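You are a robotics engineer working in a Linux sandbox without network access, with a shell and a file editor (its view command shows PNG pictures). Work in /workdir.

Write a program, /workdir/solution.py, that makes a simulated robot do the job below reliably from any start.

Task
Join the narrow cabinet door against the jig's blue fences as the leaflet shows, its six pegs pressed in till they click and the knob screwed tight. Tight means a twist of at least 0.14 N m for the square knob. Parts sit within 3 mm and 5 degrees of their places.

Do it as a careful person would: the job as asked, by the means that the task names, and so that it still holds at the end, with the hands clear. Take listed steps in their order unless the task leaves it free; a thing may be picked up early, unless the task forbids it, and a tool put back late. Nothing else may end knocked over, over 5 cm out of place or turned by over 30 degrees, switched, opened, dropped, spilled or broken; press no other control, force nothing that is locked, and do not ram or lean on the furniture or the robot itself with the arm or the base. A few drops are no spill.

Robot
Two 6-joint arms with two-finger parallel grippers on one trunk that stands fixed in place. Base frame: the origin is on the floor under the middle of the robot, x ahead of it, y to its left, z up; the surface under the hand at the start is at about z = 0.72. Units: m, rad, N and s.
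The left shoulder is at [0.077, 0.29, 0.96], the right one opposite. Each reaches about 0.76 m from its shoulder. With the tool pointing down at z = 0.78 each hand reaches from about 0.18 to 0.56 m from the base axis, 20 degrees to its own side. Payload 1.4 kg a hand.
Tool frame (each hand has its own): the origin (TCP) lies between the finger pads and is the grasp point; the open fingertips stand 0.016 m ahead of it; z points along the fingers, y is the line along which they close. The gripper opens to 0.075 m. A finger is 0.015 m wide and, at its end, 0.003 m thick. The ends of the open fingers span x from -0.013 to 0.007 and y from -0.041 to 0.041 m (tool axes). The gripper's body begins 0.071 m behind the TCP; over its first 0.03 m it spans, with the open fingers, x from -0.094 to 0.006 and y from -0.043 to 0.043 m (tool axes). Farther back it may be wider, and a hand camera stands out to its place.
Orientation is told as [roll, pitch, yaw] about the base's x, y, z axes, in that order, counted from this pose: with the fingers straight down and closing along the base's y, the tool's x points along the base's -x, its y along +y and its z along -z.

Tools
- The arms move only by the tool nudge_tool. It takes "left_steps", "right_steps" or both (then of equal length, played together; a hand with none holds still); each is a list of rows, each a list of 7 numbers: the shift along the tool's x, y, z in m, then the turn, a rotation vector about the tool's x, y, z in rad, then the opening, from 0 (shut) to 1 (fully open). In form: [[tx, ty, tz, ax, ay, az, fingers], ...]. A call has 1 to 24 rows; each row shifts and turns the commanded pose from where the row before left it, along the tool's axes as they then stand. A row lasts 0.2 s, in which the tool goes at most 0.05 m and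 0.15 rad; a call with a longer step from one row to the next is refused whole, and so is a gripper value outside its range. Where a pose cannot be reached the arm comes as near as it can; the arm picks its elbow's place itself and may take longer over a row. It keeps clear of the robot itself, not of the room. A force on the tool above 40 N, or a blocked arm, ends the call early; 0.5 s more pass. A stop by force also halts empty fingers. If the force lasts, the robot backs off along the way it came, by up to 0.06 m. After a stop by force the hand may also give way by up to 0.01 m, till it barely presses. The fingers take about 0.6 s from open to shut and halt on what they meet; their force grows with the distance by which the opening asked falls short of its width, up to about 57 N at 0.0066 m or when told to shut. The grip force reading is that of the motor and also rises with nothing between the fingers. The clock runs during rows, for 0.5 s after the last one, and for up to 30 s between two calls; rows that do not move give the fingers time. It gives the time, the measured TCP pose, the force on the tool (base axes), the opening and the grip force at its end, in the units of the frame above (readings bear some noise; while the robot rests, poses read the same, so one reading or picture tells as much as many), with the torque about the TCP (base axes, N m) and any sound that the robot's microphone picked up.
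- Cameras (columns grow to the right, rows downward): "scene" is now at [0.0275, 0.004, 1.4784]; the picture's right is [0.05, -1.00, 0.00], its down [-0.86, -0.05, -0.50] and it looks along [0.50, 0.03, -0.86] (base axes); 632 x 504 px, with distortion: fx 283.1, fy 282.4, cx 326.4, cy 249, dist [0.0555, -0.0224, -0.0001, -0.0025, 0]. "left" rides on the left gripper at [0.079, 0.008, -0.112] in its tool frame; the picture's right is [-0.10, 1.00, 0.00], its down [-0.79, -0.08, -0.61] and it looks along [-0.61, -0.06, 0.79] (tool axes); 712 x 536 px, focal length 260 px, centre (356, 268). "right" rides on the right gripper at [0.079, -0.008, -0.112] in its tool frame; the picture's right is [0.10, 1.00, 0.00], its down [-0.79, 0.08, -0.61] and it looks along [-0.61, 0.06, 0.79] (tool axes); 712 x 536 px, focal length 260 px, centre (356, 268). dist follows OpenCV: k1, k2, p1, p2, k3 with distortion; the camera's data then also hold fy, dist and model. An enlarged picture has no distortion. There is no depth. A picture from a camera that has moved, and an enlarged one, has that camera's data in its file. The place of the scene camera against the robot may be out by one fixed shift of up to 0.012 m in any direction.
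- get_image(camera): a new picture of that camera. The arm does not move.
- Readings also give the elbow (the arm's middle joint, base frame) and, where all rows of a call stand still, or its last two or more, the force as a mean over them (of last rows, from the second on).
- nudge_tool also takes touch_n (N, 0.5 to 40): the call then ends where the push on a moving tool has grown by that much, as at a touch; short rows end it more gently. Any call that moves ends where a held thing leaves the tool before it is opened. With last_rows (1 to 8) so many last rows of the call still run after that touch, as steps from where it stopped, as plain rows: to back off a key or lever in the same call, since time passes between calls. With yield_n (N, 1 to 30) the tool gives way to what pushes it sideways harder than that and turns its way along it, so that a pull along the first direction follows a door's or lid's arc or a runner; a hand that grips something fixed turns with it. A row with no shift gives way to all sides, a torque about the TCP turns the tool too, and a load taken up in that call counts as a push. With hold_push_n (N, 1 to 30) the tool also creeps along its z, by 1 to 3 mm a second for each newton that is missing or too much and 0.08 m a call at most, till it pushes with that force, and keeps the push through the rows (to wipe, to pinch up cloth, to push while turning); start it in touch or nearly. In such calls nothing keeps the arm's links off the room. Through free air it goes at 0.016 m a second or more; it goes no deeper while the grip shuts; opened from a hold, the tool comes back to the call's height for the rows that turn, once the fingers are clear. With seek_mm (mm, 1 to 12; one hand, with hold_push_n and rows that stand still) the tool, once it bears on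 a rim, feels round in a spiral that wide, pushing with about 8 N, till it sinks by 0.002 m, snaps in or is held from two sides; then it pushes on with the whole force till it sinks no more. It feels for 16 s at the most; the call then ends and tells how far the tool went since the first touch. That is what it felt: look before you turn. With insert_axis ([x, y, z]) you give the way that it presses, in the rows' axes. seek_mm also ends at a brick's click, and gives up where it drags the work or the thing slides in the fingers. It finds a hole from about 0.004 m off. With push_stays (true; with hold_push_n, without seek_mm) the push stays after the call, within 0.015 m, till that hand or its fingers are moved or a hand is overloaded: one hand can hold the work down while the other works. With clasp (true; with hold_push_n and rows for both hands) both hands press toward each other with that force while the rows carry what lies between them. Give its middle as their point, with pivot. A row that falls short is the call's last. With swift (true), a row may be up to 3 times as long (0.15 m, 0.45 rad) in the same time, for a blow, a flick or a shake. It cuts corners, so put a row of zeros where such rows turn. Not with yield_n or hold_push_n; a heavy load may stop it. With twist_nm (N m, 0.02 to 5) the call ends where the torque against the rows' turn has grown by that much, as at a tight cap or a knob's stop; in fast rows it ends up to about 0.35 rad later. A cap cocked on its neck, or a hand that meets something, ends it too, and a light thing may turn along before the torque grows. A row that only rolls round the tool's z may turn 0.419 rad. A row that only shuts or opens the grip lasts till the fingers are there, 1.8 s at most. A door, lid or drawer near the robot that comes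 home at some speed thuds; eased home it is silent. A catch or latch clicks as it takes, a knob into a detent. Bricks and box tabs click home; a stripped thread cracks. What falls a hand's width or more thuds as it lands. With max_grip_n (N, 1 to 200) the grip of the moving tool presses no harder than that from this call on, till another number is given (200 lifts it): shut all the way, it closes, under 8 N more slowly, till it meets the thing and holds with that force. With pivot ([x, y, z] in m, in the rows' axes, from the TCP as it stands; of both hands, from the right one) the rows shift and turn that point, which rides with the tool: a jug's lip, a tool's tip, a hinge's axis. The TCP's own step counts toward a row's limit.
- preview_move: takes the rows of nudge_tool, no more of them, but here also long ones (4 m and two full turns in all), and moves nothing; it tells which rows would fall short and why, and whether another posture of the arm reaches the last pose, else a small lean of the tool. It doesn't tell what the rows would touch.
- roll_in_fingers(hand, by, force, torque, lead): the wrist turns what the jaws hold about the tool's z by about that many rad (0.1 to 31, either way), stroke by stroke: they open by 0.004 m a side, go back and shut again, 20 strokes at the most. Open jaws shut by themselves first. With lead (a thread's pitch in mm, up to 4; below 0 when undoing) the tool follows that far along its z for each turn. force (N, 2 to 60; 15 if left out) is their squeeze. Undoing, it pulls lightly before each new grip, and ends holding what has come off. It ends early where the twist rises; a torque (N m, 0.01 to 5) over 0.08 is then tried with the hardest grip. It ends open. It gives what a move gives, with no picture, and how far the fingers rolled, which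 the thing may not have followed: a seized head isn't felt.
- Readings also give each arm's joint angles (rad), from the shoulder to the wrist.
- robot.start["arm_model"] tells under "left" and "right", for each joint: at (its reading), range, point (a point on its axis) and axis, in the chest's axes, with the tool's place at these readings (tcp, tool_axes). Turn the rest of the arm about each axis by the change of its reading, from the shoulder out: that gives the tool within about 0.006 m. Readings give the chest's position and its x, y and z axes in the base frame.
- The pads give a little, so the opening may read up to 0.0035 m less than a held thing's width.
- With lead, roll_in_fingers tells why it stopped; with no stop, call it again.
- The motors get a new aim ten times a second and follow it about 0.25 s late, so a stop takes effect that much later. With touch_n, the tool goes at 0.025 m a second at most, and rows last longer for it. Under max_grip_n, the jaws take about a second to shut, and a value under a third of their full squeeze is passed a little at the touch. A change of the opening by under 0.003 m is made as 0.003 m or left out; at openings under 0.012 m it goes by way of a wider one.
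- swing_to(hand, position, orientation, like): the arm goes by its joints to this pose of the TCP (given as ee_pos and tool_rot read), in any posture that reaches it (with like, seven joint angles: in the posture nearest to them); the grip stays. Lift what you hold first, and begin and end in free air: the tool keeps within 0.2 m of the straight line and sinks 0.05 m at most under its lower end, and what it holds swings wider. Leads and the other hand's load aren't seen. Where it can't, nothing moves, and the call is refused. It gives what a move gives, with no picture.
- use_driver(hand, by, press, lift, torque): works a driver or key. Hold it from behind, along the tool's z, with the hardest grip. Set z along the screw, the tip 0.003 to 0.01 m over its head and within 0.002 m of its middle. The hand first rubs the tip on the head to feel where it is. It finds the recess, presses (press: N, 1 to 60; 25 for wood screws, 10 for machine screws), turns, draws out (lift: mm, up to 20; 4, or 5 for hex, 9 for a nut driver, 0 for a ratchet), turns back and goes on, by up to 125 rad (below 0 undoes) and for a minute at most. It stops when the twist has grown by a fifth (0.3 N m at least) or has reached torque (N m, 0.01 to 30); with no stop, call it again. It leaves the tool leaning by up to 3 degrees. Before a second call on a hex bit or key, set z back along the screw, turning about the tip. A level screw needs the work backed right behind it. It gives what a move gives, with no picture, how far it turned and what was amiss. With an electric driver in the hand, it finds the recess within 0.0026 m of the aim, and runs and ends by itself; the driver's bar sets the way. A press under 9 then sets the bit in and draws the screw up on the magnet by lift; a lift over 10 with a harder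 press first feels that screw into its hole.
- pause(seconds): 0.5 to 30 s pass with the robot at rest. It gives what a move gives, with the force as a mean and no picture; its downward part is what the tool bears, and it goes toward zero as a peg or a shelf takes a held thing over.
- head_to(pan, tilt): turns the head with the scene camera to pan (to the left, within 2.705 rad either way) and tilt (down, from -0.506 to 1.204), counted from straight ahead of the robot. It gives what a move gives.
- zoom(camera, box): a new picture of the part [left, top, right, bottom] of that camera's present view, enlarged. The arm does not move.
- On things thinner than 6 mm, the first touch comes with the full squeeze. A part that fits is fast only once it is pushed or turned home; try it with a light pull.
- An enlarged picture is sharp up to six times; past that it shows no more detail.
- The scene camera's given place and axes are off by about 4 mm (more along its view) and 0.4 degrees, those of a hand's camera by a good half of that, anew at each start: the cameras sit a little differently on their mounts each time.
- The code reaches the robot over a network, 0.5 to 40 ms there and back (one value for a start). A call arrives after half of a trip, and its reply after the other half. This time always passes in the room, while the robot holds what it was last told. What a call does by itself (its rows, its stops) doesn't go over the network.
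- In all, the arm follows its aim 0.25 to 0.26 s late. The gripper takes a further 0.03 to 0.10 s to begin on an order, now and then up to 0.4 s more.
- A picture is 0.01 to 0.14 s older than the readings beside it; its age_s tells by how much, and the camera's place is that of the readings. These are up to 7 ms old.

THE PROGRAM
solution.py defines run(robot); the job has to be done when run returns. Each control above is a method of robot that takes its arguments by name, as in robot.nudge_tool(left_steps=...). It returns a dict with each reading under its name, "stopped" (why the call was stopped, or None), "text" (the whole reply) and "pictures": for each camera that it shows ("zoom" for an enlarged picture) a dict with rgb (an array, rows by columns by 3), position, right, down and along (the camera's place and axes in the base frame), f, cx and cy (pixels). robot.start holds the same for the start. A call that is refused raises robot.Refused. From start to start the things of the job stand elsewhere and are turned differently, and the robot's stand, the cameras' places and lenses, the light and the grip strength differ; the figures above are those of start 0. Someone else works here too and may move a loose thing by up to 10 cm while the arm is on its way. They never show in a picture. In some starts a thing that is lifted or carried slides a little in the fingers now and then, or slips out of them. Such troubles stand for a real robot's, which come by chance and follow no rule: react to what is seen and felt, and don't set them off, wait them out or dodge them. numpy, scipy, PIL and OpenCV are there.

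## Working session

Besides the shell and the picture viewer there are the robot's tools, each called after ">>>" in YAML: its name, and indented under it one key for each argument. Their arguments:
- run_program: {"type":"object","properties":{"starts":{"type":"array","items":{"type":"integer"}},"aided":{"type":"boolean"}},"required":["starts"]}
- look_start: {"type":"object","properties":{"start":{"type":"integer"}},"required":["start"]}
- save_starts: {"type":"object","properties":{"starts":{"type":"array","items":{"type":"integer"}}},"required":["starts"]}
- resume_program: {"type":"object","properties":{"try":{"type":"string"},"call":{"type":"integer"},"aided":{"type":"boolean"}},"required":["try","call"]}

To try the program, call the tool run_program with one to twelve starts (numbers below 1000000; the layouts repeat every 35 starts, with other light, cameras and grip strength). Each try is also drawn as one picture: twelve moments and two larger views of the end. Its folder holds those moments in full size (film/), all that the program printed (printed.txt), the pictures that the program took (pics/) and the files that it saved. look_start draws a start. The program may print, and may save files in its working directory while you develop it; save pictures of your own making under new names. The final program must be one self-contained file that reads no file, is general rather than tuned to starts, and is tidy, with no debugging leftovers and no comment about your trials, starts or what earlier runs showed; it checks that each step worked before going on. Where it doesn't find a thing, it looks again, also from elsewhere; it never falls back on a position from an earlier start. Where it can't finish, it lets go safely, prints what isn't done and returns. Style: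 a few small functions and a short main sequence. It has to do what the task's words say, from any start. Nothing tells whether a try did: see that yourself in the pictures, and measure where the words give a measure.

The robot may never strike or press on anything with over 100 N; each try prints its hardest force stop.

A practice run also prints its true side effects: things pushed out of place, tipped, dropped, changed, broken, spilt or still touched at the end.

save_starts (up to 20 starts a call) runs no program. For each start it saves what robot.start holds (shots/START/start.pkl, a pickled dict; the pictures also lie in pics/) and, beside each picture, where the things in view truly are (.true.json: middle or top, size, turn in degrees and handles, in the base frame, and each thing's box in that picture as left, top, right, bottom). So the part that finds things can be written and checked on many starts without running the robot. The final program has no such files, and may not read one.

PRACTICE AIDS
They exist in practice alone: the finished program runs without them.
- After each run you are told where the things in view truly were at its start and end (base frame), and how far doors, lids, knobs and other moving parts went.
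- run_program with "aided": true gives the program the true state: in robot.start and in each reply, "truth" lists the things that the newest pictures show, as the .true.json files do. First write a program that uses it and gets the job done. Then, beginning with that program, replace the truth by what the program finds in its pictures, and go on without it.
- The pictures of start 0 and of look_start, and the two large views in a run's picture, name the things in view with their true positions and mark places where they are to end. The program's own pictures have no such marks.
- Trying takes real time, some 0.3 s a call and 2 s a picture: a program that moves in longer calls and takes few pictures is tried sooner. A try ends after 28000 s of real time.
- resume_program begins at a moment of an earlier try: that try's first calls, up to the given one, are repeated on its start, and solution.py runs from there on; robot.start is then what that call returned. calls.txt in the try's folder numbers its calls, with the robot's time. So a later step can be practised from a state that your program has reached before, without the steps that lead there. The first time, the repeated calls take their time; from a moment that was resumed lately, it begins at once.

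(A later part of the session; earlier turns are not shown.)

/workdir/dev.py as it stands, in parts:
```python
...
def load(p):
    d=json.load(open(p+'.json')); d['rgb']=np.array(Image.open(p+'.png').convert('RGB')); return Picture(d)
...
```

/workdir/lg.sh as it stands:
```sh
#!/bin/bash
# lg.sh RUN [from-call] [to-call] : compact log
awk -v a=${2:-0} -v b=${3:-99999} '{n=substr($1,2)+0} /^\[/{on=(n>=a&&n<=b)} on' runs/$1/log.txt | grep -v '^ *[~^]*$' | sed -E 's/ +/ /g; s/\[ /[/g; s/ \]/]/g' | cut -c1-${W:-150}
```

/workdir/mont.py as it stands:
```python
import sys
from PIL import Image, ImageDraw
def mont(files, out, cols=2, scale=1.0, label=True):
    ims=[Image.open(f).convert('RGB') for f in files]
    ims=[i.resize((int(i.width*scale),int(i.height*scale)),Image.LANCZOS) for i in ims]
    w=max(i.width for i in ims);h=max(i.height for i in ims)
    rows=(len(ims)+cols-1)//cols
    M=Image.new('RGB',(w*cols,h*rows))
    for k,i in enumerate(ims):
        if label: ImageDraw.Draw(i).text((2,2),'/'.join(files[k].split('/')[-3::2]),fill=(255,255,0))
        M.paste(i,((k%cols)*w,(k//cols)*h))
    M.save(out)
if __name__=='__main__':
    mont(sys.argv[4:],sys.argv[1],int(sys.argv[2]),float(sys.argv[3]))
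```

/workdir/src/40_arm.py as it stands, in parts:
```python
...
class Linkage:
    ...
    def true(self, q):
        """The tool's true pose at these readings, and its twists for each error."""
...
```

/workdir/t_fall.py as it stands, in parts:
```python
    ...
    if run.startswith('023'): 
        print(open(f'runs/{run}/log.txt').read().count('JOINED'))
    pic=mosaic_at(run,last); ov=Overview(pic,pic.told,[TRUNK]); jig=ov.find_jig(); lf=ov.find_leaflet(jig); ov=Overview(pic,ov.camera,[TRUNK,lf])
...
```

View /tmp/a.jpg

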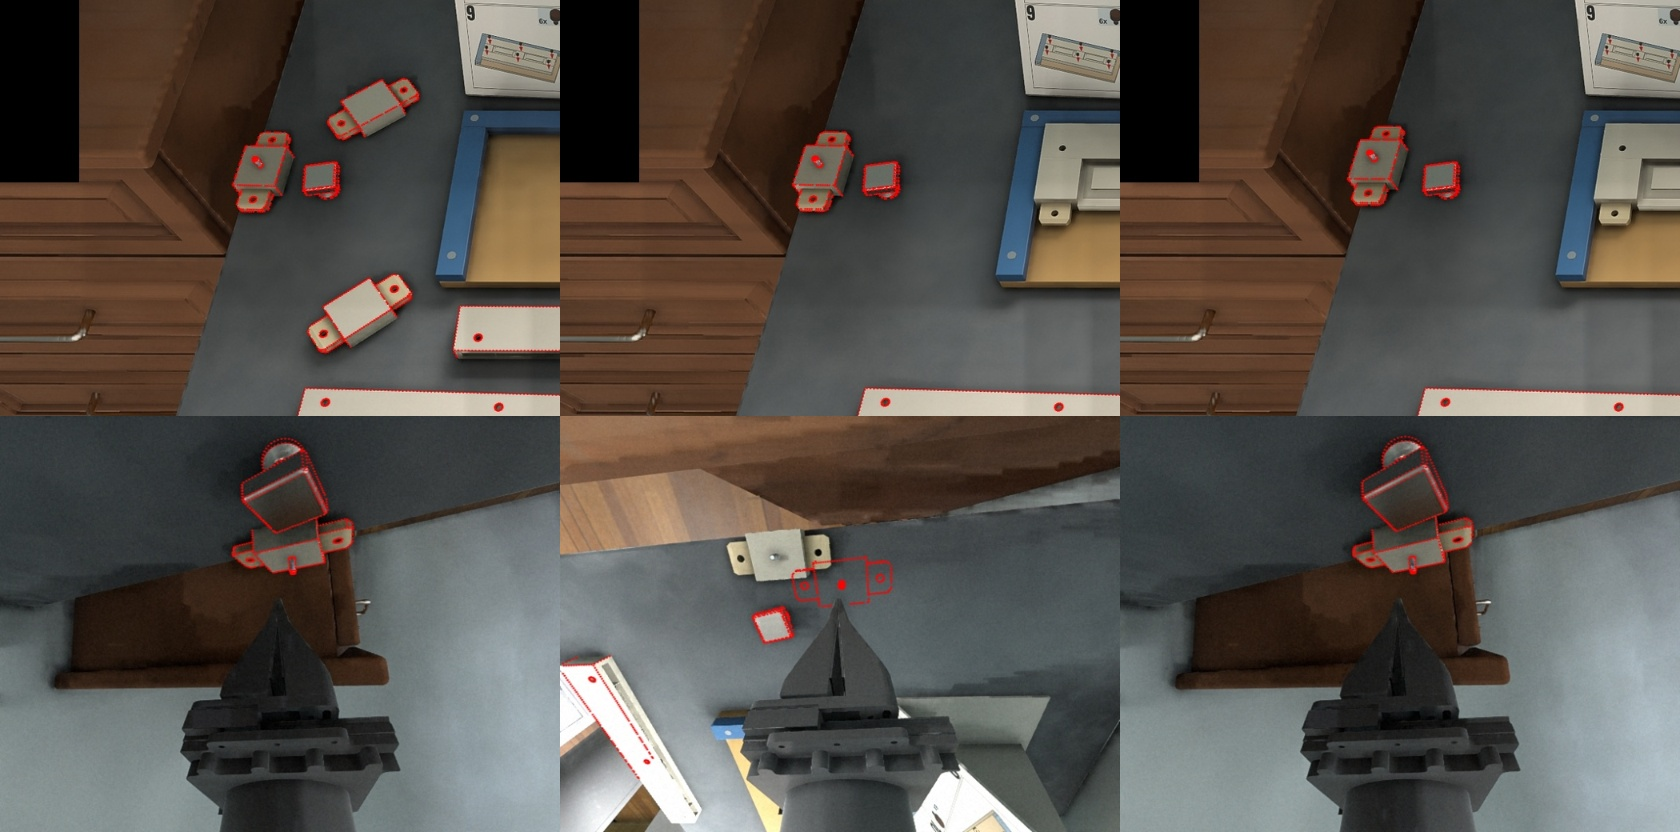

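```bash
cd /workdir && grep -A3 "drawn [a-z]* \(stile\|rail\|knob\|panel\)" runs/0[2-4]*/log.txt | grep "drawn\|look" | sed -E 's/runs\///; s/\/log.txt//; s/ +/ /g' | cut -c1-150 | head -50
```

```text
046_start108:[410] drawn left stile True [30. -0. 0.] 30 [ 0.21 -0.35 12.79] [0.1 0.2 0.5]
046_start108-[414] o71 look left 0.75 arm [ 0.2 0.2 -0. -0. 0.2 0.2] stile 0.07 [ 0.8 -1.5 -0. ]
046_start108:[436] drawn left stile True [30. -0. 0.] 23 [ 1.52 -0.73 6.95] [-0.4 0.4 -0.4]
046_start108-[440] o74 look left 0.73 arm [0.5 0.3 0.1 0. 0.1 0.1] stile 0.06 [ 1.1 -1.8 0.4]
046_start110:[417] drawn right stile True [43.3 25. 0. ] 30 [ 3.58 0.12 -0.17] [-0.4 -1.3 1.6]
046_start110-[420] o74 look right 0.89 arm [ 0.5 0.7 -0.2 -0.2 0.1 0. ] stile 0.99 [-10.4 -2.6 -1.1]
046_start112:[245] drawn left rail True [ -0. -50. 0.] 8 [-0.96 -3.13 0.83] [-1.4 1.3 1.8]
046_start112-[248] o44 look left 0.81 arm [ 0.1 0.3 1. -0.1 -0.2 0.2] rail 0.81 [ 0.3 3.2 -0.1]
046_start115:[348] drawn left knob rail True [ 77.94 -45. 0. ] 45 [ 22.34 -18.16 19.55] [0.5 2.5 0.9]
046_start115-[352] o61 look left 0.40 arm [-1.6 -0.1 0.1 0. 0. -0. ] knob rail 0.11 [-0.7 -0.6 1.8]
046_start115:[373] drawn left knob rail True [ 77.94 -45. 0. ] 45 [ 19.71 -17.03 18.86] [1.3 0.7 0.9]
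046_start115-[377] o64 look left 0.43 arm [-1.6 -0.3 0.1 0. -0. -0. ] knob rail 0.15 [-2. -2.6 2.7]
046_start115:[396] drawn left knob rail True [ 77.94 -45. 0. ] 45 [ 18.73 -16.56 18.94] [1.1 1.6 2.7]
046_start115-[400] o67 look left 0.50 arm [-2.1 -0.1 0. 0. 0.1 -0. ] knob rail 0.19 [-3.2 -2.3 3.3]
046_start115-[410] o68 look left 0.85 arm [ 2.1 -0.2 -1.4 -0. 0.1 -0.1]
046_start115:[432] drawn left knob rail True [ 77.94 -45. 0. ] 45 [ 20.78 -16.69 19.06] [-2.2 1.4 1.3]
046_start115-[436] o71 look left 0.48 arm [-1.9 0.1 0.2 0. -0. -0. ] knob rail 0.18 [-2.3 -1.8 4.1]
046_start115:[458] drawn left knob rail True [ 77.94 -45. 0. ] 45 [ 17.74 -14.25 19.23] [0.5 0.8 1.6]
046_start115-[461] o74 look left 0.59 arm [-0.7 -0.5 0.4 -0.1 0. 0. ] knob rail 0.37 [ 5.6 1.4 -2.9]
```

```bash
cd /workdir && W=170 ./lg.sh 046_start108 400 545 | grep -v "press\|shift" | cut -c1-150; W=170 ./lg.sh 046_start110 40 75 | grep -v "press\|shift" | cut -c1-150
```

```text
[409] dragging [0.28 -0.52 13.02] [-1.3 0.5 -0.2]
[410] drawn left stile True [30. -0. 0.] 30 [0.21 -0.35 12.79] [0.1 0.2 0.5]
[411] plan stile left 2.384 0.984
[414] o71 look left 0.75 arm [0.2 0.2 -0. -0. 0.2 0.2] stile 0.07 [0.8 -1.5 -0.]
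[414] TROUBLE find_again < pick < fetch < join < go_on < attempt Trouble('the stile is not where it was')
[422] fallen stile [(2.05, 1.0, 0), (2.05, 1.0, 0), (2.05, 1.0, 0)]
[422] o72 found, missing [] [('knob', 0.7, 0)]
[425] o73 look left 0.93 arm [-0. 0.3 -1.1 0.1 0.1 -0.1] stile 0.99 [-0.1 0.5 0.]
[435] dragging [1.63 -0.72 6.88] [0.1 0. 0.7]
[436] drawn left stile True [30. -0. 0.] 23 [1.52 -0.73 6.95] [-0.4 0.4 -0.4]
[437] plan stile left 2.163 0.765
[440] o74 look left 0.73 arm [0.5 0.3 0.1 0. 0.1 0.1] stile 0.06 [1.1 -1.8 0.4]
[440] TROUBLE find_again < pick < fetch < join < go_on < attempt Trouble('the stile is not where it was')
[448] fallen stile [(2.05, 1.0, 0), (2.05, 1.0, 0), (2.05, 1.0, 0)]
[448] o75 found, missing [] [('knob', 0.7, 0)]
[448] plan stile left 14.178 12.621
[451] o76 look left 0.77 arm [0.1 -0.2 -0.2 -0. 0.1 0.2] stile 0.97 [-0.1 -1. -0.]
[457] grasp left stile [0.23 0.01 0.72] tilt 45 miss [-0.2 0.5 -0.5 0.6 0.7 -0.1] [-0.5 0.4 0.4]
[460] o77 hold stile 0.93 w41.9 [0. 0.4 -0.1 -0. 0. -0.1]
[463] o78 hold stile 0.93 w41.9 [0.1 0.1 0. -0. 0. 0.]
[464] o79 look left 0.89 arm [0. 0.4 -0.1 -0.1 0.2 0.1]
[469] put left stile [0.37 0.05 0.73] miss [0.1 -0.7 -0.5 0. 0.8 0.] [-1.8 2. 4.9]
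[474] o80 inspect stile 0.99 0.84 [-0.1 -0.1 -0.]
[474] offset stile -40.018 -3.768 -0.146
[476] o81 look right 0.81 arm [0.1 0.6 0. -0. -0.1 -0.1] stile 0.93 [0.1 0.5 -0.1]
[482] beside right 22 [-0.09 -5.47 0.29]
[483] o82 look right 0.87 arm [-0.1 -0.2 0. 0. 0.1 -0.1] stile 0.98 [0.1 0.6 -0.]
[483] nudge stile right 4.268 4.764
[489] o83 inspect stile 0.78 0.61 [-0.2 -0. -0.1]
[489] offset stile -51.586 -2.790 -0.001
[491] o84 look right 0.42 arm [0.1 0.8 0. 0. -0.1 -0.1] stile 0.41 [-0.4 0. 0.]
[491] TROUBLE find_again < come_beside < nudge_aside < slide_home < join < go_on < attempt Trouble('the stile is not where it was')
[499] TROUBLE search < any < fetch < join < go_on < attempt Trouble('no stile is in sight')
[505] fallen stile [(1.61, 0.86, 18), (1.52, 0.81, 35), (1.49, 0.78, 37)]
[505] o85 found, missing [] [('knob', 0.7, 0), ('stile', 0.86, 18)]
[505] plan stile left 9.019 2.269
[507] o86 look left 0.80 arm [0.3 -0.8 -0.1 -0.1 0. 0.] stile 0.66 [4. -2. -0.5]
[513] grasp left stile [0.41 0.05 0.74] tilt 38 miss [0.4 -0.1 0.7 0.1 0.5 -0.1] [-0.6 0.1 0.4]
[516] o87 hold stile 0.85 w41.9 [0.2 0.2 0.4 -0. -0.6 0.1]
[518] o88 hold stile 0.90 w41.9 [-0. 0.1 -0. 0. 0. 0.]
[519] o89 look left 0.86 arm [-0.6 -1.2 0.3 0. 0.3 -0.]
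[520] put left stile [0.37 0.05 0.73] miss [-2.2 1.4 6.3 0.1 0.6 -0.] [-1.4 1.5 3.4]
[525] o90 inspect stile 0.89 0.82 [-0.1 0.1 -0.1]
[525] offset stile -38.690 0.369 -1.289
[527] o91 look left 0.67 arm [-0.4 0.2 -0.5 0.1 -0. -0.] stile 0.33 [0.6 -0.3 0.]
[527] TROUBLE find_again < come_beside < push_forward < slide_home < join < go_on < attempt Trouble('the stile is not where it was')
[535] fallen stile [(1.93, 1.0, 2), (1.92, 0.99, 1), (1.87, 0.99, 2)]
[535] o92 found, missing [] [('knob', 0.7, 0)]
[535] plan stile right 2.370 0.378
[537] o93 look right 0.86 arm [-2. 0.9 -1.5 0. 0.1 -0.] stile 0.99 [-0.7 0.1 0.3]
[43] grasp left stile [0.32 0.01 0.72] tilt 20 miss [0.4 0.2 0.3 0.2 0.4 0.2] [-0.1 0.1 1.]
[46] o11 hold stile 0.97 w41.8 [-0.2 0.2 -0.3 0. -0.3 0.1]
[48] o12 hold stile 0.98 w41.8 [-0. 0. 0.2 -0. -0.1 -0.]
[49] o13 look left 0.83 arm [-0.5 1.3 -0.1 0.2 0.2 0.1]
[56] put left stile [0.48 0.01 0.73] miss [-0.2 -0.6 -1.2 0.1 0.4 -0.1] [-3.7 3.6 5.5]
[61] o14 inspect stile 0.99 0.98 [-0.3 0.1 0.3]
[61] offset stile -16.325 -6.544 -0.168
[63] o15 look left 0.62 arm [-1.2 -1.2 0.4 0.1 -0.3 -0.1] stile 0.30 [2.1 -0.5 -0.]
[63] TROUBLE find_again < come_beside < push_forward < slide_home < join < go_on < attempt Trouble('the stile is not where it was')
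[71] fallen stile [(1.98, 0.98, 0), (1.98, 0.98, 0), (1.89, 0.9, 1)]
[71] o16 found, missing [] [('panel', 0.85, 0), ('panel', 0.85, 0), ('knob rail', 0.85, 0), ('knob', 0.72, 0)]
[72] o17 inspect stile 0.99 0.98 [-0.2 0.1 0.3]
[72] offset stile -74.063 -7.016 -1.001
[74] o18 look left 0.86 arm [-1.2 -0.7 0.5 0.2 0.1 -0.2] stile 0.95 [-0.3 -0.4 -0.]
```

```bash
cd /workdir && R=runs/046_start108 && python mont.py /tmp/m.jpg 3 0.75 $R/o070_look.jpg $R/o071_look.jpg $R/o073_look.jpg $R/o074_look.jpg $R/o083_inspect.jpg $R/o084_look.jpg; python - <<'E'
import pickle,numpy as np
np.set_printoptions(precision=4,suppress=True,linewidth=200)
for run,a,b in ((108,398,411),(108,426,437),(110,405,418),(115,336,349)):
  print(run)
  R=pickle.load(open(f'runs/046_start{run}/rec.pkl','rb'))
  for r in R:
    if a<=r['call']<=b: print(r['call'],r['by'],r['pose'][:3,3],r['pose'][:3,2].round(2),r['reply'][r['side']+'_ft_force'],len(r['commands']),list(r['o']))
E
```

```text
108
398 follow [0.2392 0.0135 0.7617] [-0.43 -0.25 -0.87] [-0.5, -0.1, 0.8] 5 ['touch_n']
399 lower [0.2387 0.0126 0.761 ] [-0.43 -0.25 -0.87] [-0.1, 2.0, 1.4] 2 []
400 lower [0.2382 0.0128 0.7608] [-0.43 -0.25 -0.87] [0.0, 0.6, -0.1] 2 []
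401 lower [0.2369 0.0139 0.7599] [-0.43 -0.25 -0.87] [0.0, -0.8, -0.3] 2 []
402 lower [0.238  0.0124 0.7593] [-0.43 -0.25 -0.87] [-0.6, 0.6, 0.4] 2 []
403 lower [0.238  0.0124 0.7593] [-0.43 -0.25 -0.87] [-0.5, 0.3, 0.9] 2 []
404 lower [0.2377 0.0127 0.7588] [-0.43 -0.25 -0.87] [-1.4, 0.2, 1.3] 2 []
405 lower [0.2366 0.0138 0.756 ] [-0.44 -0.25 -0.87] [0.5, -0.7, 0.5] 2 []
406 lower [0.2366 0.0135 0.7554] [-0.44 -0.25 -0.86] [-0.9, 1.0, 1.4] 2 []
407 lower [0.2365 0.013  0.7553] [-0.44 -0.25 -0.86] [-1.4, 2.0, 3.2] 2 []
408 lower [0.236  0.0126 0.7548] [-0.45 -0.26 -0.85] [-0.5, 1.7, 5.7] 2 []
409 follow [0.2657 0.0131 0.7417] [-0.44 -0.25 -0.86] [-1.3, 0.5, -0.2] 8 ['hold_push_n', 'insert_axis']
411 follow [0.2666 0.0125 0.7773] [-0.44 -0.25 -0.86] [1.0, -1.4, -0.8] 5 []
108
426 follow [0.2367 0.0146 0.7597] [-0.27 -0.27 -0.92] [0.4, 0.3, 0.5] 5 ['touch_n']
427 lower [0.2367 0.0146 0.7597] [-0.27 -0.27 -0.92] [0.3, 0.8, 0.1] 2 []
428 lower [0.2367 0.0146 0.7578] [-0.28 -0.26 -0.92] [-1.2, 1.1, 0.9] 2 []
429 lower [0.2378 0.0137 0.7584] [-0.27 -0.27 -0.92] [-0.9, -0.2, 0.5] 2 []
430 lower [0.2373 0.0138 0.7568] [-0.27 -0.26 -0.92] [-0.5, 0.9, 0.9] 2 []
431 lower [0.2375 0.0132 0.7552] [-0.27 -0.26 -0.92] [-0.6, 0.9, 0.8] 2 []
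432 lower [0.2382 0.0117 0.755 ] [-0.28 -0.27 -0.92] [-1.7, 2.2, 2.7] 2 []
433 lower [0.238  0.012  0.7546] [-0.28 -0.27 -0.92] [-0.3, 0.8, 2.1] 2 []
434 lower [0.2374 0.0113 0.7546] [-0.29 -0.28 -0.92] [0.1, 1.9, 5.2] 2 []
435 follow [0.2657 0.012  0.7477] [-0.28 -0.27 -0.92] [0.1, 0.0, 0.7] 8 ['hold_push_n', 'insert_axis']
437 follow [0.2669 0.011  0.7829] [-0.28 -0.27 -0.92] [0.5, -0.2, -1.5] 5 []
110
405 lower [ 0.235  -0.003   0.7583] [-0.44  0.25 -0.87] [-0.1, -1.3, 0.9] 2 []
406 lower [ 0.2347 -0.0025  0.7583] [-0.44  0.24 -0.87] [-1.6, -1.2, 0.9] 2 []
407 lower [ 0.2347 -0.0025  0.7583] [-0.44  0.24 -0.87] [-1.3, -0.7, 0.3] 2 []
408 lower [ 0.2352 -0.0021  0.7574] [-0.44  0.25 -0.87] [-1.4, -1.0, 1.4] 2 []
409 lower [ 0.235  -0.0015  0.7567] [-0.44  0.25 -0.87] [-1.4, -0.4, 0.1] 2 []
410 lower [0.2352 0.0002 0.7555] [-0.45  0.25 -0.86] [-1.1, -1.3, 2.7] 2 []
411 lower [0.2347 0.0006 0.7553] [-0.45  0.25 -0.86] [0.7, 0.7, 2.8] 2 []
412 lower [0.2356 0.     0.7557] [-0.45  0.26 -0.85] [0.0, -0.5, 3.4] 2 []
413 lower [0.2358 0.0001 0.7555] [-0.45  0.25 -0.85] [-1.2, -1.6, 5.1] 2 []
414 follow [0.2712 0.0241 0.7545] [-0.47  0.25 -0.84] [-2.2, -0.7, 4.7] 12 ['hold_push_n', 'insert_axis']
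415 draw_out [0.2739 0.0246 0.7541] [-0.48  0.25 -0.84] [-3.3, -0.8, 5.9] 3 ['hold_push_n', 'insert_axis']
416 draw_out [0.2772 0.0251 0.7539] [-0.48  0.25 -0.84] [-3.0, -1.8, 6.6] 3 ['hold_push_n', 'insert_axis']
418 follow [0.2771 0.0251 0.7906] [-0.49  0.25 -0.83] [-0.1, 0.7, -1.0] 5 []
115
336 follow [0.5382 0.419  0.7596] [ 0.18  0.68 -0.71] [-0.4, 0.2, 1.3] 5 ['touch_n']
337 lower [0.5382 0.4192 0.7589] [ 0.18  0.68 -0.71] [0.0, -0.2, 1.0] 2 []
338 lower [0.5379 0.419  0.7562] [ 0.17  0.68 -0.71] [-2.6, -0.5, 1.5] 2 []
339 lower [0.5398 0.4189 0.7573] [ 0.18  0.68 -0.71] [-2.3, -0.2, 0.2] 2 []
340 lower [0.541  0.4191 0.7569] [ 0.18  0.68 -0.71] [-1.9, 0.0, 0.1] 2 []
341 lower [0.5409 0.4193 0.7562] [ 0.18  0.68 -0.71] [-0.9, 0.5, 0.6] 2 []
342 lower [0.5421 0.419  0.7541] [ 0.18  0.68 -0.71] [-1.6, -0.7, 0.7] 2 []
343 lower [0.5419 0.4188 0.7536] [ 0.18  0.68 -0.71] [0.2, 0.5, 2.1] 2 []
344 lower [0.5418 0.4191 0.7535] [ 0.18  0.68 -0.71] [-1.2, -0.9, 3.6] 2 []
345 lower [0.5417 0.4194 0.7533] [ 0.18  0.68 -0.71] [-0.1, -0.1, 3.7] 2 []
346 lower [0.5429 0.4213 0.7529] [ 0.18  0.69 -0.7 ] [-0.4, 1.0, 4.9] 2 []
347 follow [0.5997 0.3925 0.7326] [ 0.11  0.74 -0.67] [-8.3, 7.1, 5.6] 20 ['hold_push_n', 'insert_axis']
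349 follow [0.5989 0.3946 0.7685] [ 0.11  0.74 -0.66] [1.0, -0.4, -1.1] 5 []
```

View /tmp/m.jpg

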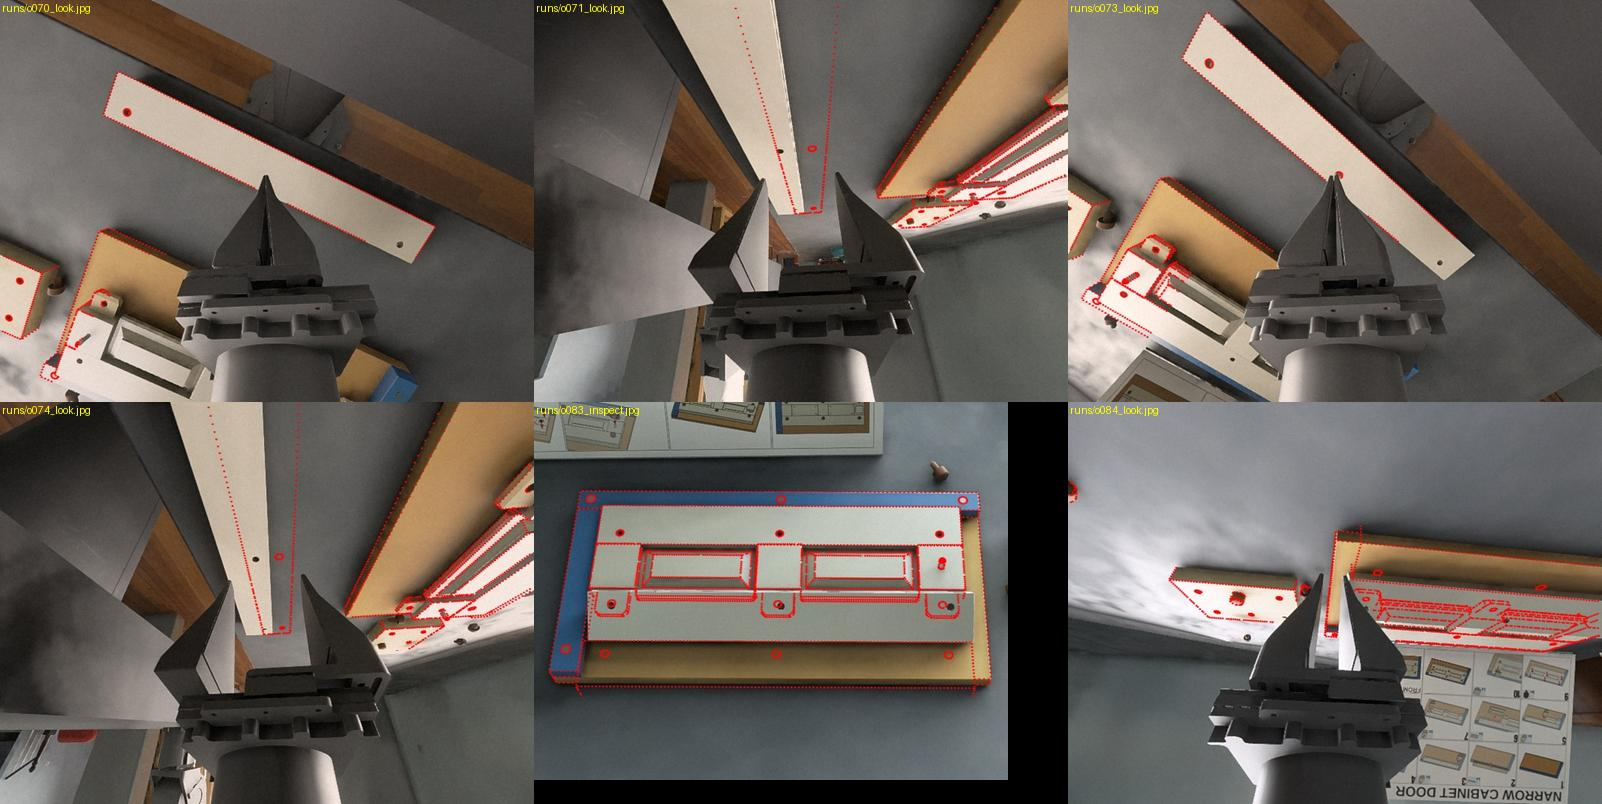

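```bash
cd /workdir && W=130 ./lg.sh 046_start107 1560 1690 | grep  "offset\|nudge\|pushed\|turned\|DONE"; echo; W=130 ./lg.sh 046_start114 1930 2100 | grep  "offset\|nudge\|pushed\|turned\|DONE"; echo; for s in 108 109 110 111 113; do grep "offset\|nudge\|pushed\|DONE 13" runs/046_start$s/log.txt | sed -n '/DONE 13/,$p' | sed -E 's/ +/ /g' | cut -c1-70 | tr '\n' ';'; echo; done
```

```text
[1572] turned right False 180 z -2.905 [5. 0.84 0.] False
[1588] turned right False 36 z -2.006 [5. 0.96 0.] True
[1599] turned right True 19 z -2.056 [5. 0.42 0.] False
[1612] turned right True 1 z -0.632 [5. 1.49 0.] True
[1616] DONE 13 2533
[1619] offset stile -2.919 -0.228 -0.691
[1627] pushed [-2.8 0.4 -0.3 0. 1.7 -0.3] [-5. 0.9 3.2]
[1631] offset stile -1.749 -0.998 -0.552
[1649] pushed [-2.2 1.1 0.1 -0.3 1.1 -0.] [-5.4 0.6 4.7]
[1653] offset stile -1.367 -1.388 -0.417
[1663] pushed [-1.6 1.5 0.4 0.1 1.5 -0.1] [-5.4 0.8 3.9]
[1667] offset stile -1.083 -1.445 -0.319
[1678] pushed [-1.8 0.6 -0.4 -0.4 1.3 0.1] [-5.9 0.6 4.5]
[1682] offset stile -0.753 -1.625 -0.210

[1942] turned right True 1 z -3.666 [5. 3.12 0.] True
[1946] DONE 13 3157
[1949] offset stile -6.481 -0.885 -1.908
[1960] pushed [-3.8 -1.4 0.7 -0.5 1.9 -0.8] [-5.1 -3.1 5.5]
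[1964] offset stile -3.545 -2.222 -1.177
[1972] pushed [-2.7 -2. -0.9 -0.2 1.5 -0.6] [-6. 0. 5.2]
[1976] offset stile -2.276 -2.737 -0.728
[1986] pushed [-1.7 -0.9 -0.2 0. 1.2 -0.3] [-5.8 -0.7 6.1]
[1990] offset stile -1.513 -1.057 -0.461
[1998] pushed [-2.7 -2.1 -1.6 -0.2 1.4 -0.3] [-5.5 -1.3 2.4]
[2002] offset stile -1.500 -1.062 -0.455
[2014] pushed [-2. -2. -1.4 -0.2 1.9 -0.3] [-6.3 -2. 4.5]
[2018] offset stile -1.356 -3.041 -0.412
[2029] pushed [-1.8 -1.6 -0.1 -0.3 1.6 -0.4] [-5. -2. 5.7]
[2033] offset stile -1.316 -3.039 -0.399
[2043] pushed [-2. -1.6 -1. 0.1 1.8 -0.3] [-5.9 -1.2 4.7]
[2047] offset stile -1.024 -3.161 -0.303
[2058] nudge stile right 4.661 4.184
[2064] offset stile -1.358 -1.033 -0.066

[1861] DONE 13 3145;[1864] offset stile -1.056 -0.330 -0.115;[1876] pushed [-0.9 1.1 -0.9 0. 0.6 0.5] [-4.4 0. 3.7];[1880] offset stile -0.520 -0.644 -0.087;
[2026] DONE 13 3278;[2029] offset stile -1.893 -0.301 -0.464;[2040] pushed [-2.2 -0.6 0.4 0.3 0.5 -0.2] [-3.8 -0.2 4.3];[2044] offset stile -1.484 -0.622 -0.395;[2051] pushed [-1.9 0.2 -0.8 0.2 1. 0.1] [-5.6 -1.1 6.7];[2055] offset stile -1.157 -0.928 -0.317;[2069] pushed [-1.3 0.7 0.2 -0. 1.6 0.2] [-4.4 -1.8 5.9];[2073] offset stile -1.125 -0.937 -0.299;[2084] pushed [-1.3 0.9 -0.5 -0.3 1.8 0.3] [-5.2 -0.1 6.4];[2088] offset stile -1.017 -0.991 -0.277;
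[1729] DONE 13 2932;[1732] offset stile -1.896 -0.400 -0.445;[1744] pushed [-2.6 5.2 -3.8 -0.6 3.2 0.4] [-7. -0.2 11.4];[1748] offset stile -1.272 -0.925 -0.316;[1755] pushed [-1.1 -0.9 -0.4 -0.3 1.4 0.4] [-2.1 0.5 7.3];[1759] offset stile -0.455 -1.677 -0.088;[1776] nudge stile right 3.177 4.333;[1782] offset stile -0.832 -0.231 -0.024;
[2371] DONE 13 3668;[2374] offset stile -2.513 -0.202 -0.643;[2384] pushed [-0.9 -1.7 1.6 -0.7 1.1 0.1] [-5.9 -1.3 4.8];[2388] offset stile -1.547 -0.663 -0.441;[2401] pushed [-1.3 0.1 -0.2 -0.3 0.8 0.3] [-4.7 0.2 2.1];[2405] offset stile -0.505 -0.856 -0.048;
[1757] DONE 13 2974;[1760] offset stile -1.700 -0.911 -0.297;[1767] pushed [-2.4 -0.7 -1.1 0.1 0.6 0. ] [-5.1 -1.8 4.8];[1771] offset stile -1.573 -1.025 -0.314;[1781] pushed [-1.2 0.1 0.3 -0. 1.2 0.2] [-4.3 -2.9 8.4];[1785] offset stile -0.861 -1.511 -0.228;[1792] nudge stile right 3.011 4.444;[1798] offset stile -1.159 -0.358 -0.069;
```

```bash
cd /workdir && ls runs/046_start114 | grep -v "^o[0-9]"; cat runs/046_start114/printed.txt | tail -30 | cut -c1-400; grep -h "offset" runs/046_start114/log.txt | sed -E 's/ +/ /g' | awk '{print $1,$3,$(NF-2),$(NF-1),$NF}' | tr '\n' ';' | cut -c1-3000
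```

```text
calls.txt
cp_13.pkl
cp_7.pkl
film
film.png
found001.pkl
found021.pkl
found166.pkl
found189.pkl
found193.pkl
log.txt
pics
printed.txt
rec.pkl
solution.py
done
[59] stile -16.287 -3.345 0.096;[74] stile -0.645 -3.037 -0.006;[90] stile -0.767 -0.461 0.050;[125] rail -29.075 -11.007 0.407;[140] rail -27.418 -0.461 -0.654;[153] rail -0.405 -0.543 -0.385;[184] panel -28.140 -2.878 -0.030;[197] panel -0.142 -2.723 0.034;[213] panel -0.168 -0.330 -0.041;[243] rail -38.785 -12.244 0.031;[259] rail -37.296 0.987 -0.722;[271] rail -0.238 -0.300 -0.349;[307] panel -30.894 -4.027 0.264;[328] panel 0.130 -3.734 0.036;[345] panel -0.173 0.510 0.164;[394] knob -29.310 -12.166 -0.174;[409] knob -27.281 0.722 -2.990;[422] knob -0.144 0.056 0.034;[450] stile -38.973 -3.702 -0.281;[467] stile -38.589 -0.833 -0.221;[482] stile -0.069 -0.391 0.025;[484] stile -0.098 -0.464 0.027;[595] stile -0.349 -0.470 -0.076;[696] stile -0.137 -0.021 0.033;[807] stile -0.308 -0.048 0.002;[1084] stile -0.353 -2.107 -0.033;[1100] stile -0.408 -0.247 0.044;[1179] stile -0.422 -0.246 0.046;[1354] stile -1.346 -0.424 0.374;[1365] stile -0.116 -0.238 0.032;[1377] stile -0.115 -0.240 0.032;[1388] stile -0.117 -0.242 0.031;[1584] stile -1.259 -2.505 0.303;[1600] stile -0.119 -1.922 0.020;[1616] stile -0.394 -0.154 0.087;[1949] stile -6.481 -0.885 -1.908;[1964] stile -3.545 -2.222 -1.177;[1976] stile -2.276 -2.737 -0.728;[1990] stile -1.513 -1.057 -0.461;[2002] stile -1.500 -1.062 -0.455;[2018] stile -1.356 -3.041 -0.412;[2033] stile -1.316 -3.039 -0.399;[2047] stile -1.024 -3.161 -0.303;[2064] stile -1.358 -1.033 -0.066;
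```

```bash
cd /workdir && W=250 ./lg.sh 046_start113 290 310 | grep -v "press\|shift"; W=150 ./lg.sh 046_start113 690 900 | grep -v "press\|shift" | cut -c1-140; W=150 ./lg.sh 046_start114 1350 1410 | grep -v "press\|shift"
```

```text
[294] put right panel [0.48 0.03 0.73] miss [0.2 1.5 -1.9 -0.2 0.6 -0.1] [-3.8 -1.3 6.]
[298] TROUBLE _answer < call < g < swing < use < inspect < slide_home < join < go_on < attempt Refused('it found no way there; nothing moved')
[306] fallen panel [(1.79, 0.8, 0), (1.79, 0.8, 0), (1.79, 0.8, 0)]
[306] o54 found, missing [] [('knob rail', 0.83, 0), ('knob', 0.71, 0), ('panel', 0.8, 0)]
[307] o55 inspect panel 0.80 0.86 [-0.2 0. 0.2]
[307] offset panel -28.792 -3.228 -0.332
[309] o56 look left 0.89 arm [-0.4 0.7 0.3 0. 0.1 -0.] panel 0.93 [-0. 0.1 0.1]
[702] o115 look right 0.90 arm [0.5 -1.7 -0.3 -0. 0. -0.1] stile 0.95 [-0.1 0.2 0.1]
[722] depth peg -39 -0.002 [-0.74 -0.83 2.28] [1.5 2.2 7.7]
[725] o116 look right 0.88 arm [-0.2 0.2 0.2 0. 0. -0.] stile 0.93 [0.1 0.1 -0.]
[726] o117 hold peg 0.84 w12.6 [0.1 0. 0. -0. 0.2 0.]
[733] o118 look right 0.88 arm [0.3 -0.3 0.8 0. -0. -0.] stile 0.88 [-0.1 -0.1 -0.]
[752] depth peg -38 0 [-0.56 -1.71 1.86] [1.4 1.3 7.1]
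[755] o119 look right 0.90 arm [-0.6 0.8 1.4 0.2 0. 0.] stile 0.95 [0.1 0.3 -0.]
[756] o120 hold peg 0.80 w12.6 [0. -0. 0. -0. 0.3 0.]
[763] o121 look right 0.88 arm [0.2 -1.2 -0.5 -0. 0. -0.] stile 0.89 [-0.2 -0.3 0.]
[783] depth peg -39 0.004 [-7.52 0.77 0.38] [-1.4 2.4 8.5]
[786] o122 look right 0.89 arm [-0. -1.1 -1.2 0. 0.1 -0.] stile 1.00 [0.1 -0.8 -0.]
[787] o123 hold peg 0.83 w12.6 [0. -0. 0. -0. -0.2 0.]
[799] o124 look right 0.90 arm [-0.2 -0.1 -0.1 0. 0. 0.] stile 0.96 [-0.1 0.1 0.]
[825] depth peg -38 -0.004 [2.87 -2.65 2.6] [-1.7 2.7 7.6]
[826] TROUBLE fit_in < set_peg < go_on < attempt Trouble('the peg does not go into its place')
[830] o125 hold peg 0.79 w12.6 [0.1 -0.2 0.1 0. 0.2 0.]
[831] o126 look right 0.85 arm [-1.5 0.7 -0.6 -0. 0. 0.1]
[840] put right peg [0.62 -0.33 0.73] miss [2.4 -0.1 -1.2 0.1 -0.2 -0.] [-0.5 -0.5 3.5]
[850] o127 found, missing [] [('knob', 0.71, 0)]
[851] o128 inspect stile 0.90 0.89 [-0.3 -0.1 0.3]
[851] offset stile -0.481 -0.658 -0.012
[851] plan peg right 10.390 3.124
[853] o129 look right 0.78 arm [-0.3 1.3 0.5 0. 0. 0.1]
[853] o130 peg 0.84 [0.1 -1.2 0. 0. 0. 0.5]
[861] o131 look right 0.87 arm [0.1 -1.9 -0.3 0. 0. -0.] peg 0.81 [0.6 0.9 -0.4]
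[871] grasp right peg [0.63 -0.33 0.73] tilt 50 miss [-0.4 0.2 0.2 -0.3 0.9 0.5] [-1.3 0.1 0.6]
[874] o132 hold peg 0.83 w12.6 [-0.7 0. -0.4 0. 1. 0.]
[877] o133 hold peg 0.92 w12.6 [0. 0. 0. -0. 1. -0.]
[878] o134 look right 0.69 arm [2.2 -0.1 0.9 -0. 0. -0.1]
[886] put right peg [0.28 0.2 0.73] miss [-1.7 0. -0.5 -0.1 0.6 0.2] [-1. -3.2 5.2]
[888] plan peg left 3.488 3.351
[893] o135 look left 0.97 arm [0.4 0.6 0.6 -0.1 -0. 0.]
[893] o136 peg 0.91 [1.4 -0.6 0. 0. 0. 0.7]
[1351] o183 look left 0.86 arm [-0.2 -0.5 0.2 -0. -0. 0.1] peg 0.82 [0.1 0.2 0.]
[1351] proud -0.589 0.209
[1351] DONE 11 1916
[1354] o184 inspect stile 0.93 0.88 [-0.1 0. 0.2]
[1354] offset stile -1.346 -0.424 0.374
[1356] o185 look right 0.81 arm [-0.2 -0.3 0.1 -0. -0.2 0.1] stile 0.90 [-0.2 -0.7 0.]
[1359] beside right 22 [-4.65 -0.19 0.49]
[1361] pushed [-0.9 1. 0.4 0.2 0.6 -0.3] [-4.5 -0.8 3.6]
[1365] o186 inspect stile 0.90 0.87 [-0.1 -0. 0.2]
[1365] offset stile -0.116 -0.238 0.032
[1365] plan peg right 36.635 20.360
[1368] o187 look right 0.91 arm [-0.5 1.5 0.6 0. -0.1 0.1]
[1368] o188 peg 0.48 [3.2 -1.2 0. 0. -0. -28.4]
[1368] TROUBLE find_peg_again < pick < fetch < fit_in < set_peg < go_on < attempt Trouble('the peg is not where it was')
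[1376] o189 found, missing [] [('knob', 0.73, 0)]
[1377] o190 inspect stile 0.89 0.87 [-0. -0. 0.2]
[1377] offset stile -0.115 -0.240 0.032
[1377] plan peg right 36.635 20.360
[1379] o191 look right 0.91 arm [-0.5 1.3 -0.1 0. -0.1 0.2]
[1379] o192 peg 0.45 [3.6 -1.1 0. -0. -0. -29.4]
[1379] TROUBLE find_peg_again < pick < fetch < fit_in < set_peg < go_on < attempt Trouble('the peg is not where it was')
[1387] o193 found, missing [] [('knob', 0.73, 0)]
[1388] o194 inspect stile 0.90 0.87 [-0. -0. 0.2]
[1388] offset stile -0.117 -0.242 0.031
[1388] plan peg right 38.477 21.965
[1390] o195 look right 0.92 arm [-0.3 0.2 0.3 -0. -0. 0.1]
[1390] o196 peg 0.60 [-1.3 -0.5 0. -0. -0. 0.4]
[1398] o197 look right 0.87 arm [-0.2 -0.3 -0.2 -0.1 -0. 0.] peg 0.70 [-0.1 -0.3 -1.5]
[1405] grasp right peg [0.58 -0.32 0.73] tilt 20 miss [-0.3 -0.1 0.5 0.1 0.6 1.4] [1. -0.3 0.4]
[1408] o198 hold peg 0.33 w14.2 [1. -0.5 0.6 -0. 0.1 -0.2]
```

```bash
cd /workdir && python - <<'E'
import cv2,numpy as np
R='runs/046_start114/'
def c(f):
    im=cv2.imread(R+f); red=(im[...,2]>230)&(im[...,1]<40); y,x=np.argwhere(red).mean(0).astype(int); p=np.pad(im,((90,90),(90,90),(0,0))); return cv2.resize(p[y:y+180,x:x+180],(450,450),interpolation=cv2.INTER_CUBIC)
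cv2.imwrite('/tmp/a.jpg',np.hstack([c(f) for f in ('o188_peg.jpg','o192_peg.jpg','o196_peg.jpg')]+[cv2.resize(cv2.imread(R+'o198_hold.jpg'),(450,450))]))
E
```

```text
(no output)
```

View /tmp/a.jpg

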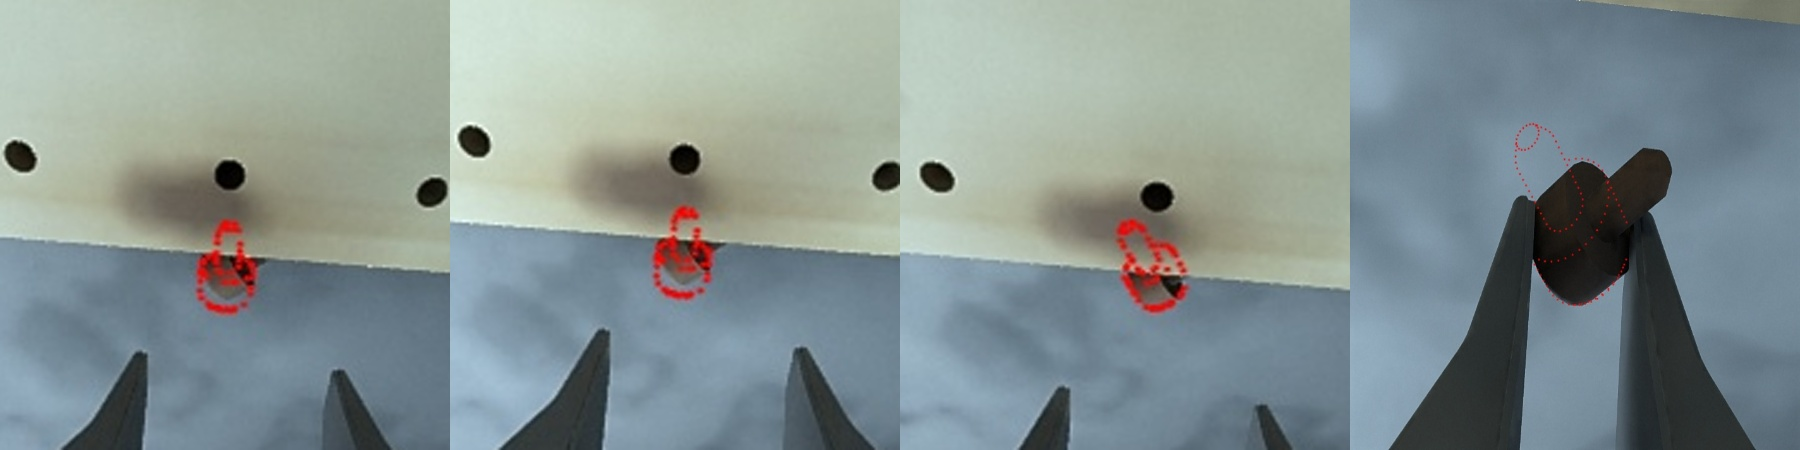

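```bash
cd /workdir && cp -r src src_ctx10 && cat t_pg.py; cat ed.py; cat sim2.sh; ls t_*.py; python - <<'E'
import json,glob
d=json.load(open(glob.glob('shots/3/pics/*scene*.true.json')[0]))
print([t for t in (d if isinstance(d,list) else d['things']) if 'peg' in t['name']][:3])
E
```

```text
import sys; args=sys.argv[1:]; sys.argv=sys.argv[:1]
exec(open('sim.py').read().replace("__name__=='__main__'","False"))
ims=[]
for n in eval(args[0]):
    b=make(n)
    for slot in SLOTS:
        p=next(t for t in b.loose if t.kind==slot.kind); b.loose.remove(p); b.joined.append(p); p.pose=home_of(b,slot)
    for p in [t for t in b.loose if t.kind=='peg']:
        g=grips_of(p); c=np.min([strains(b,a,p,g,p.pose[None])[:,0]+[x.cost for x in g] for a in b.arms])
        if c>22 or p.pose[2,2]<-.7:
            gaps={t.kind:round(1000*clearance(p.pose[None],p.shape.skin,0.,[t])[0],1) for t in b.things_but(p)+b.furniture}
            print(n,'%.0f'%c,p.place.round(3),'r%.3f'%min(norm((p.place-a.pivots[0])[:2]) for a in b.arms),'up%.0f'%p.pose[2,2],{k:float(v) for k,v in gaps.items() if v<30})
            im=np.full((200,200,3),255,np.uint8); f=lambda q:np.c_[100-(q[:,1]-p.place[1])*1200,100-(q[:,0]-p.place[0])*1200].astype(np.int32)
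            for t in b.furniture+b.things:
                for s in t.shape.solids: cv2.polylines(im,[cv2.convexHull(f(apply(t.pose,s)))],True,(0,0,200) if t is p else (0,150,0) if t.kind=='leaflet' else (0,0,0))
            d=(p.place-b.arms[1].pivots[0]); d=d/norm(d[:2]); cv2.arrowedLine(im,(170,190),(int(170-25*d[1]),int(190-25*d[0])),(255,0,0))
            cv2.putText(im,f'{n} c{c:.0f}',(5,15),0,.5,(0,0,0)); im[:,-1]=0; im[-1]=0; ims.append(im)
while len(ims)%7: ims.append(ims[0]*0)
cv2.imwrite('/tmp/m.png',np.vstack([np.hstack(ims[i:i+7]) for i in range(0,len(ims),7)]))
def sub(p,a,b):
    p=p if '/' in p or '.' in p else __import__('glob').glob(f'/workdir/src/{p}*.py')[0]
    s=open(p).read(); assert s.count(a)>=1,(p,a); open(p,'w').write(s.replace(a,b))
def between(p,a,b,new):
    p=p if '/' in p or '.' in p else __import__('glob').glob(f'/workdir/src/{p}*.py')[0]
    s=open(p).read(); i=s.index(a); j=s.index(b,i) if b else len(s); open(p,'w').write(s[:i]+new+s[j:])
export OMP_NUM_THREADS=1 OPENBLAS_NUM_THREADS=1
(timeout 570 python sim.py $1 "list(${2:-range(35)})[::2]" > /tmp/a.txt 2>&1 &  timeout 570 python sim.py $1 "list(${2:-range(35)})[1::2]" > /tmp/b.txt 2>&1; wait); cat /tmp/a.txt /tmp/b.txt | grep -v '^ *[~^]*$' | sort -n -s | cut -c1-${W:-200}
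t_all.py
t_edge.py
t_f.py
t_f2.py
t_f3.py
t_fall.py
t_find.py
t_fine.py
t_fine2.py
t_fine3.py
t_fine4.py
t_fing.py
t_fing2.py
t_fing3.py
t_g.py
t_hold.py
t_ik.py
t_ik2.py
t_ins.py
t_k.py
t_knob.py
t_m.py
t_model.py
t_panel.py
t_peg.py
t_pg.py
t_pg2.py
t_rec.py
t_self.py
t_v.py
t_v2.py
t_v3.py
t_v4.py
t_views.py
[{'name': 'walnut peg', 'centre': [0.447, -0.154, 0.727], 'size': [0.014, 0.014, 0.022], 'yaw': 101.0, 'tilt': 90, 'foot_top_z': [0.718, 0.735], 'box': [404, 231, 409, 238]}, {'name': 'walnut peg', 'centre': [0.45, -0.23, 0.737], 'size': [0.014, 0.014, 0.022], 'yaw': -90.0, 'tilt': 0, 'foot_top_z': [0.726, 0.748], 'box': [431, 234, 437, 238]}, {'name': 'walnut peg', 'centre': [0.348, -0.325, 0.727], 'size': [0.014, 0.014, 0.022], 'yaw': 42.0, 'tilt': 90, 'foot_top_z': [0.718, 0.735], 'box': [462, 273, 469, 280]}]
```

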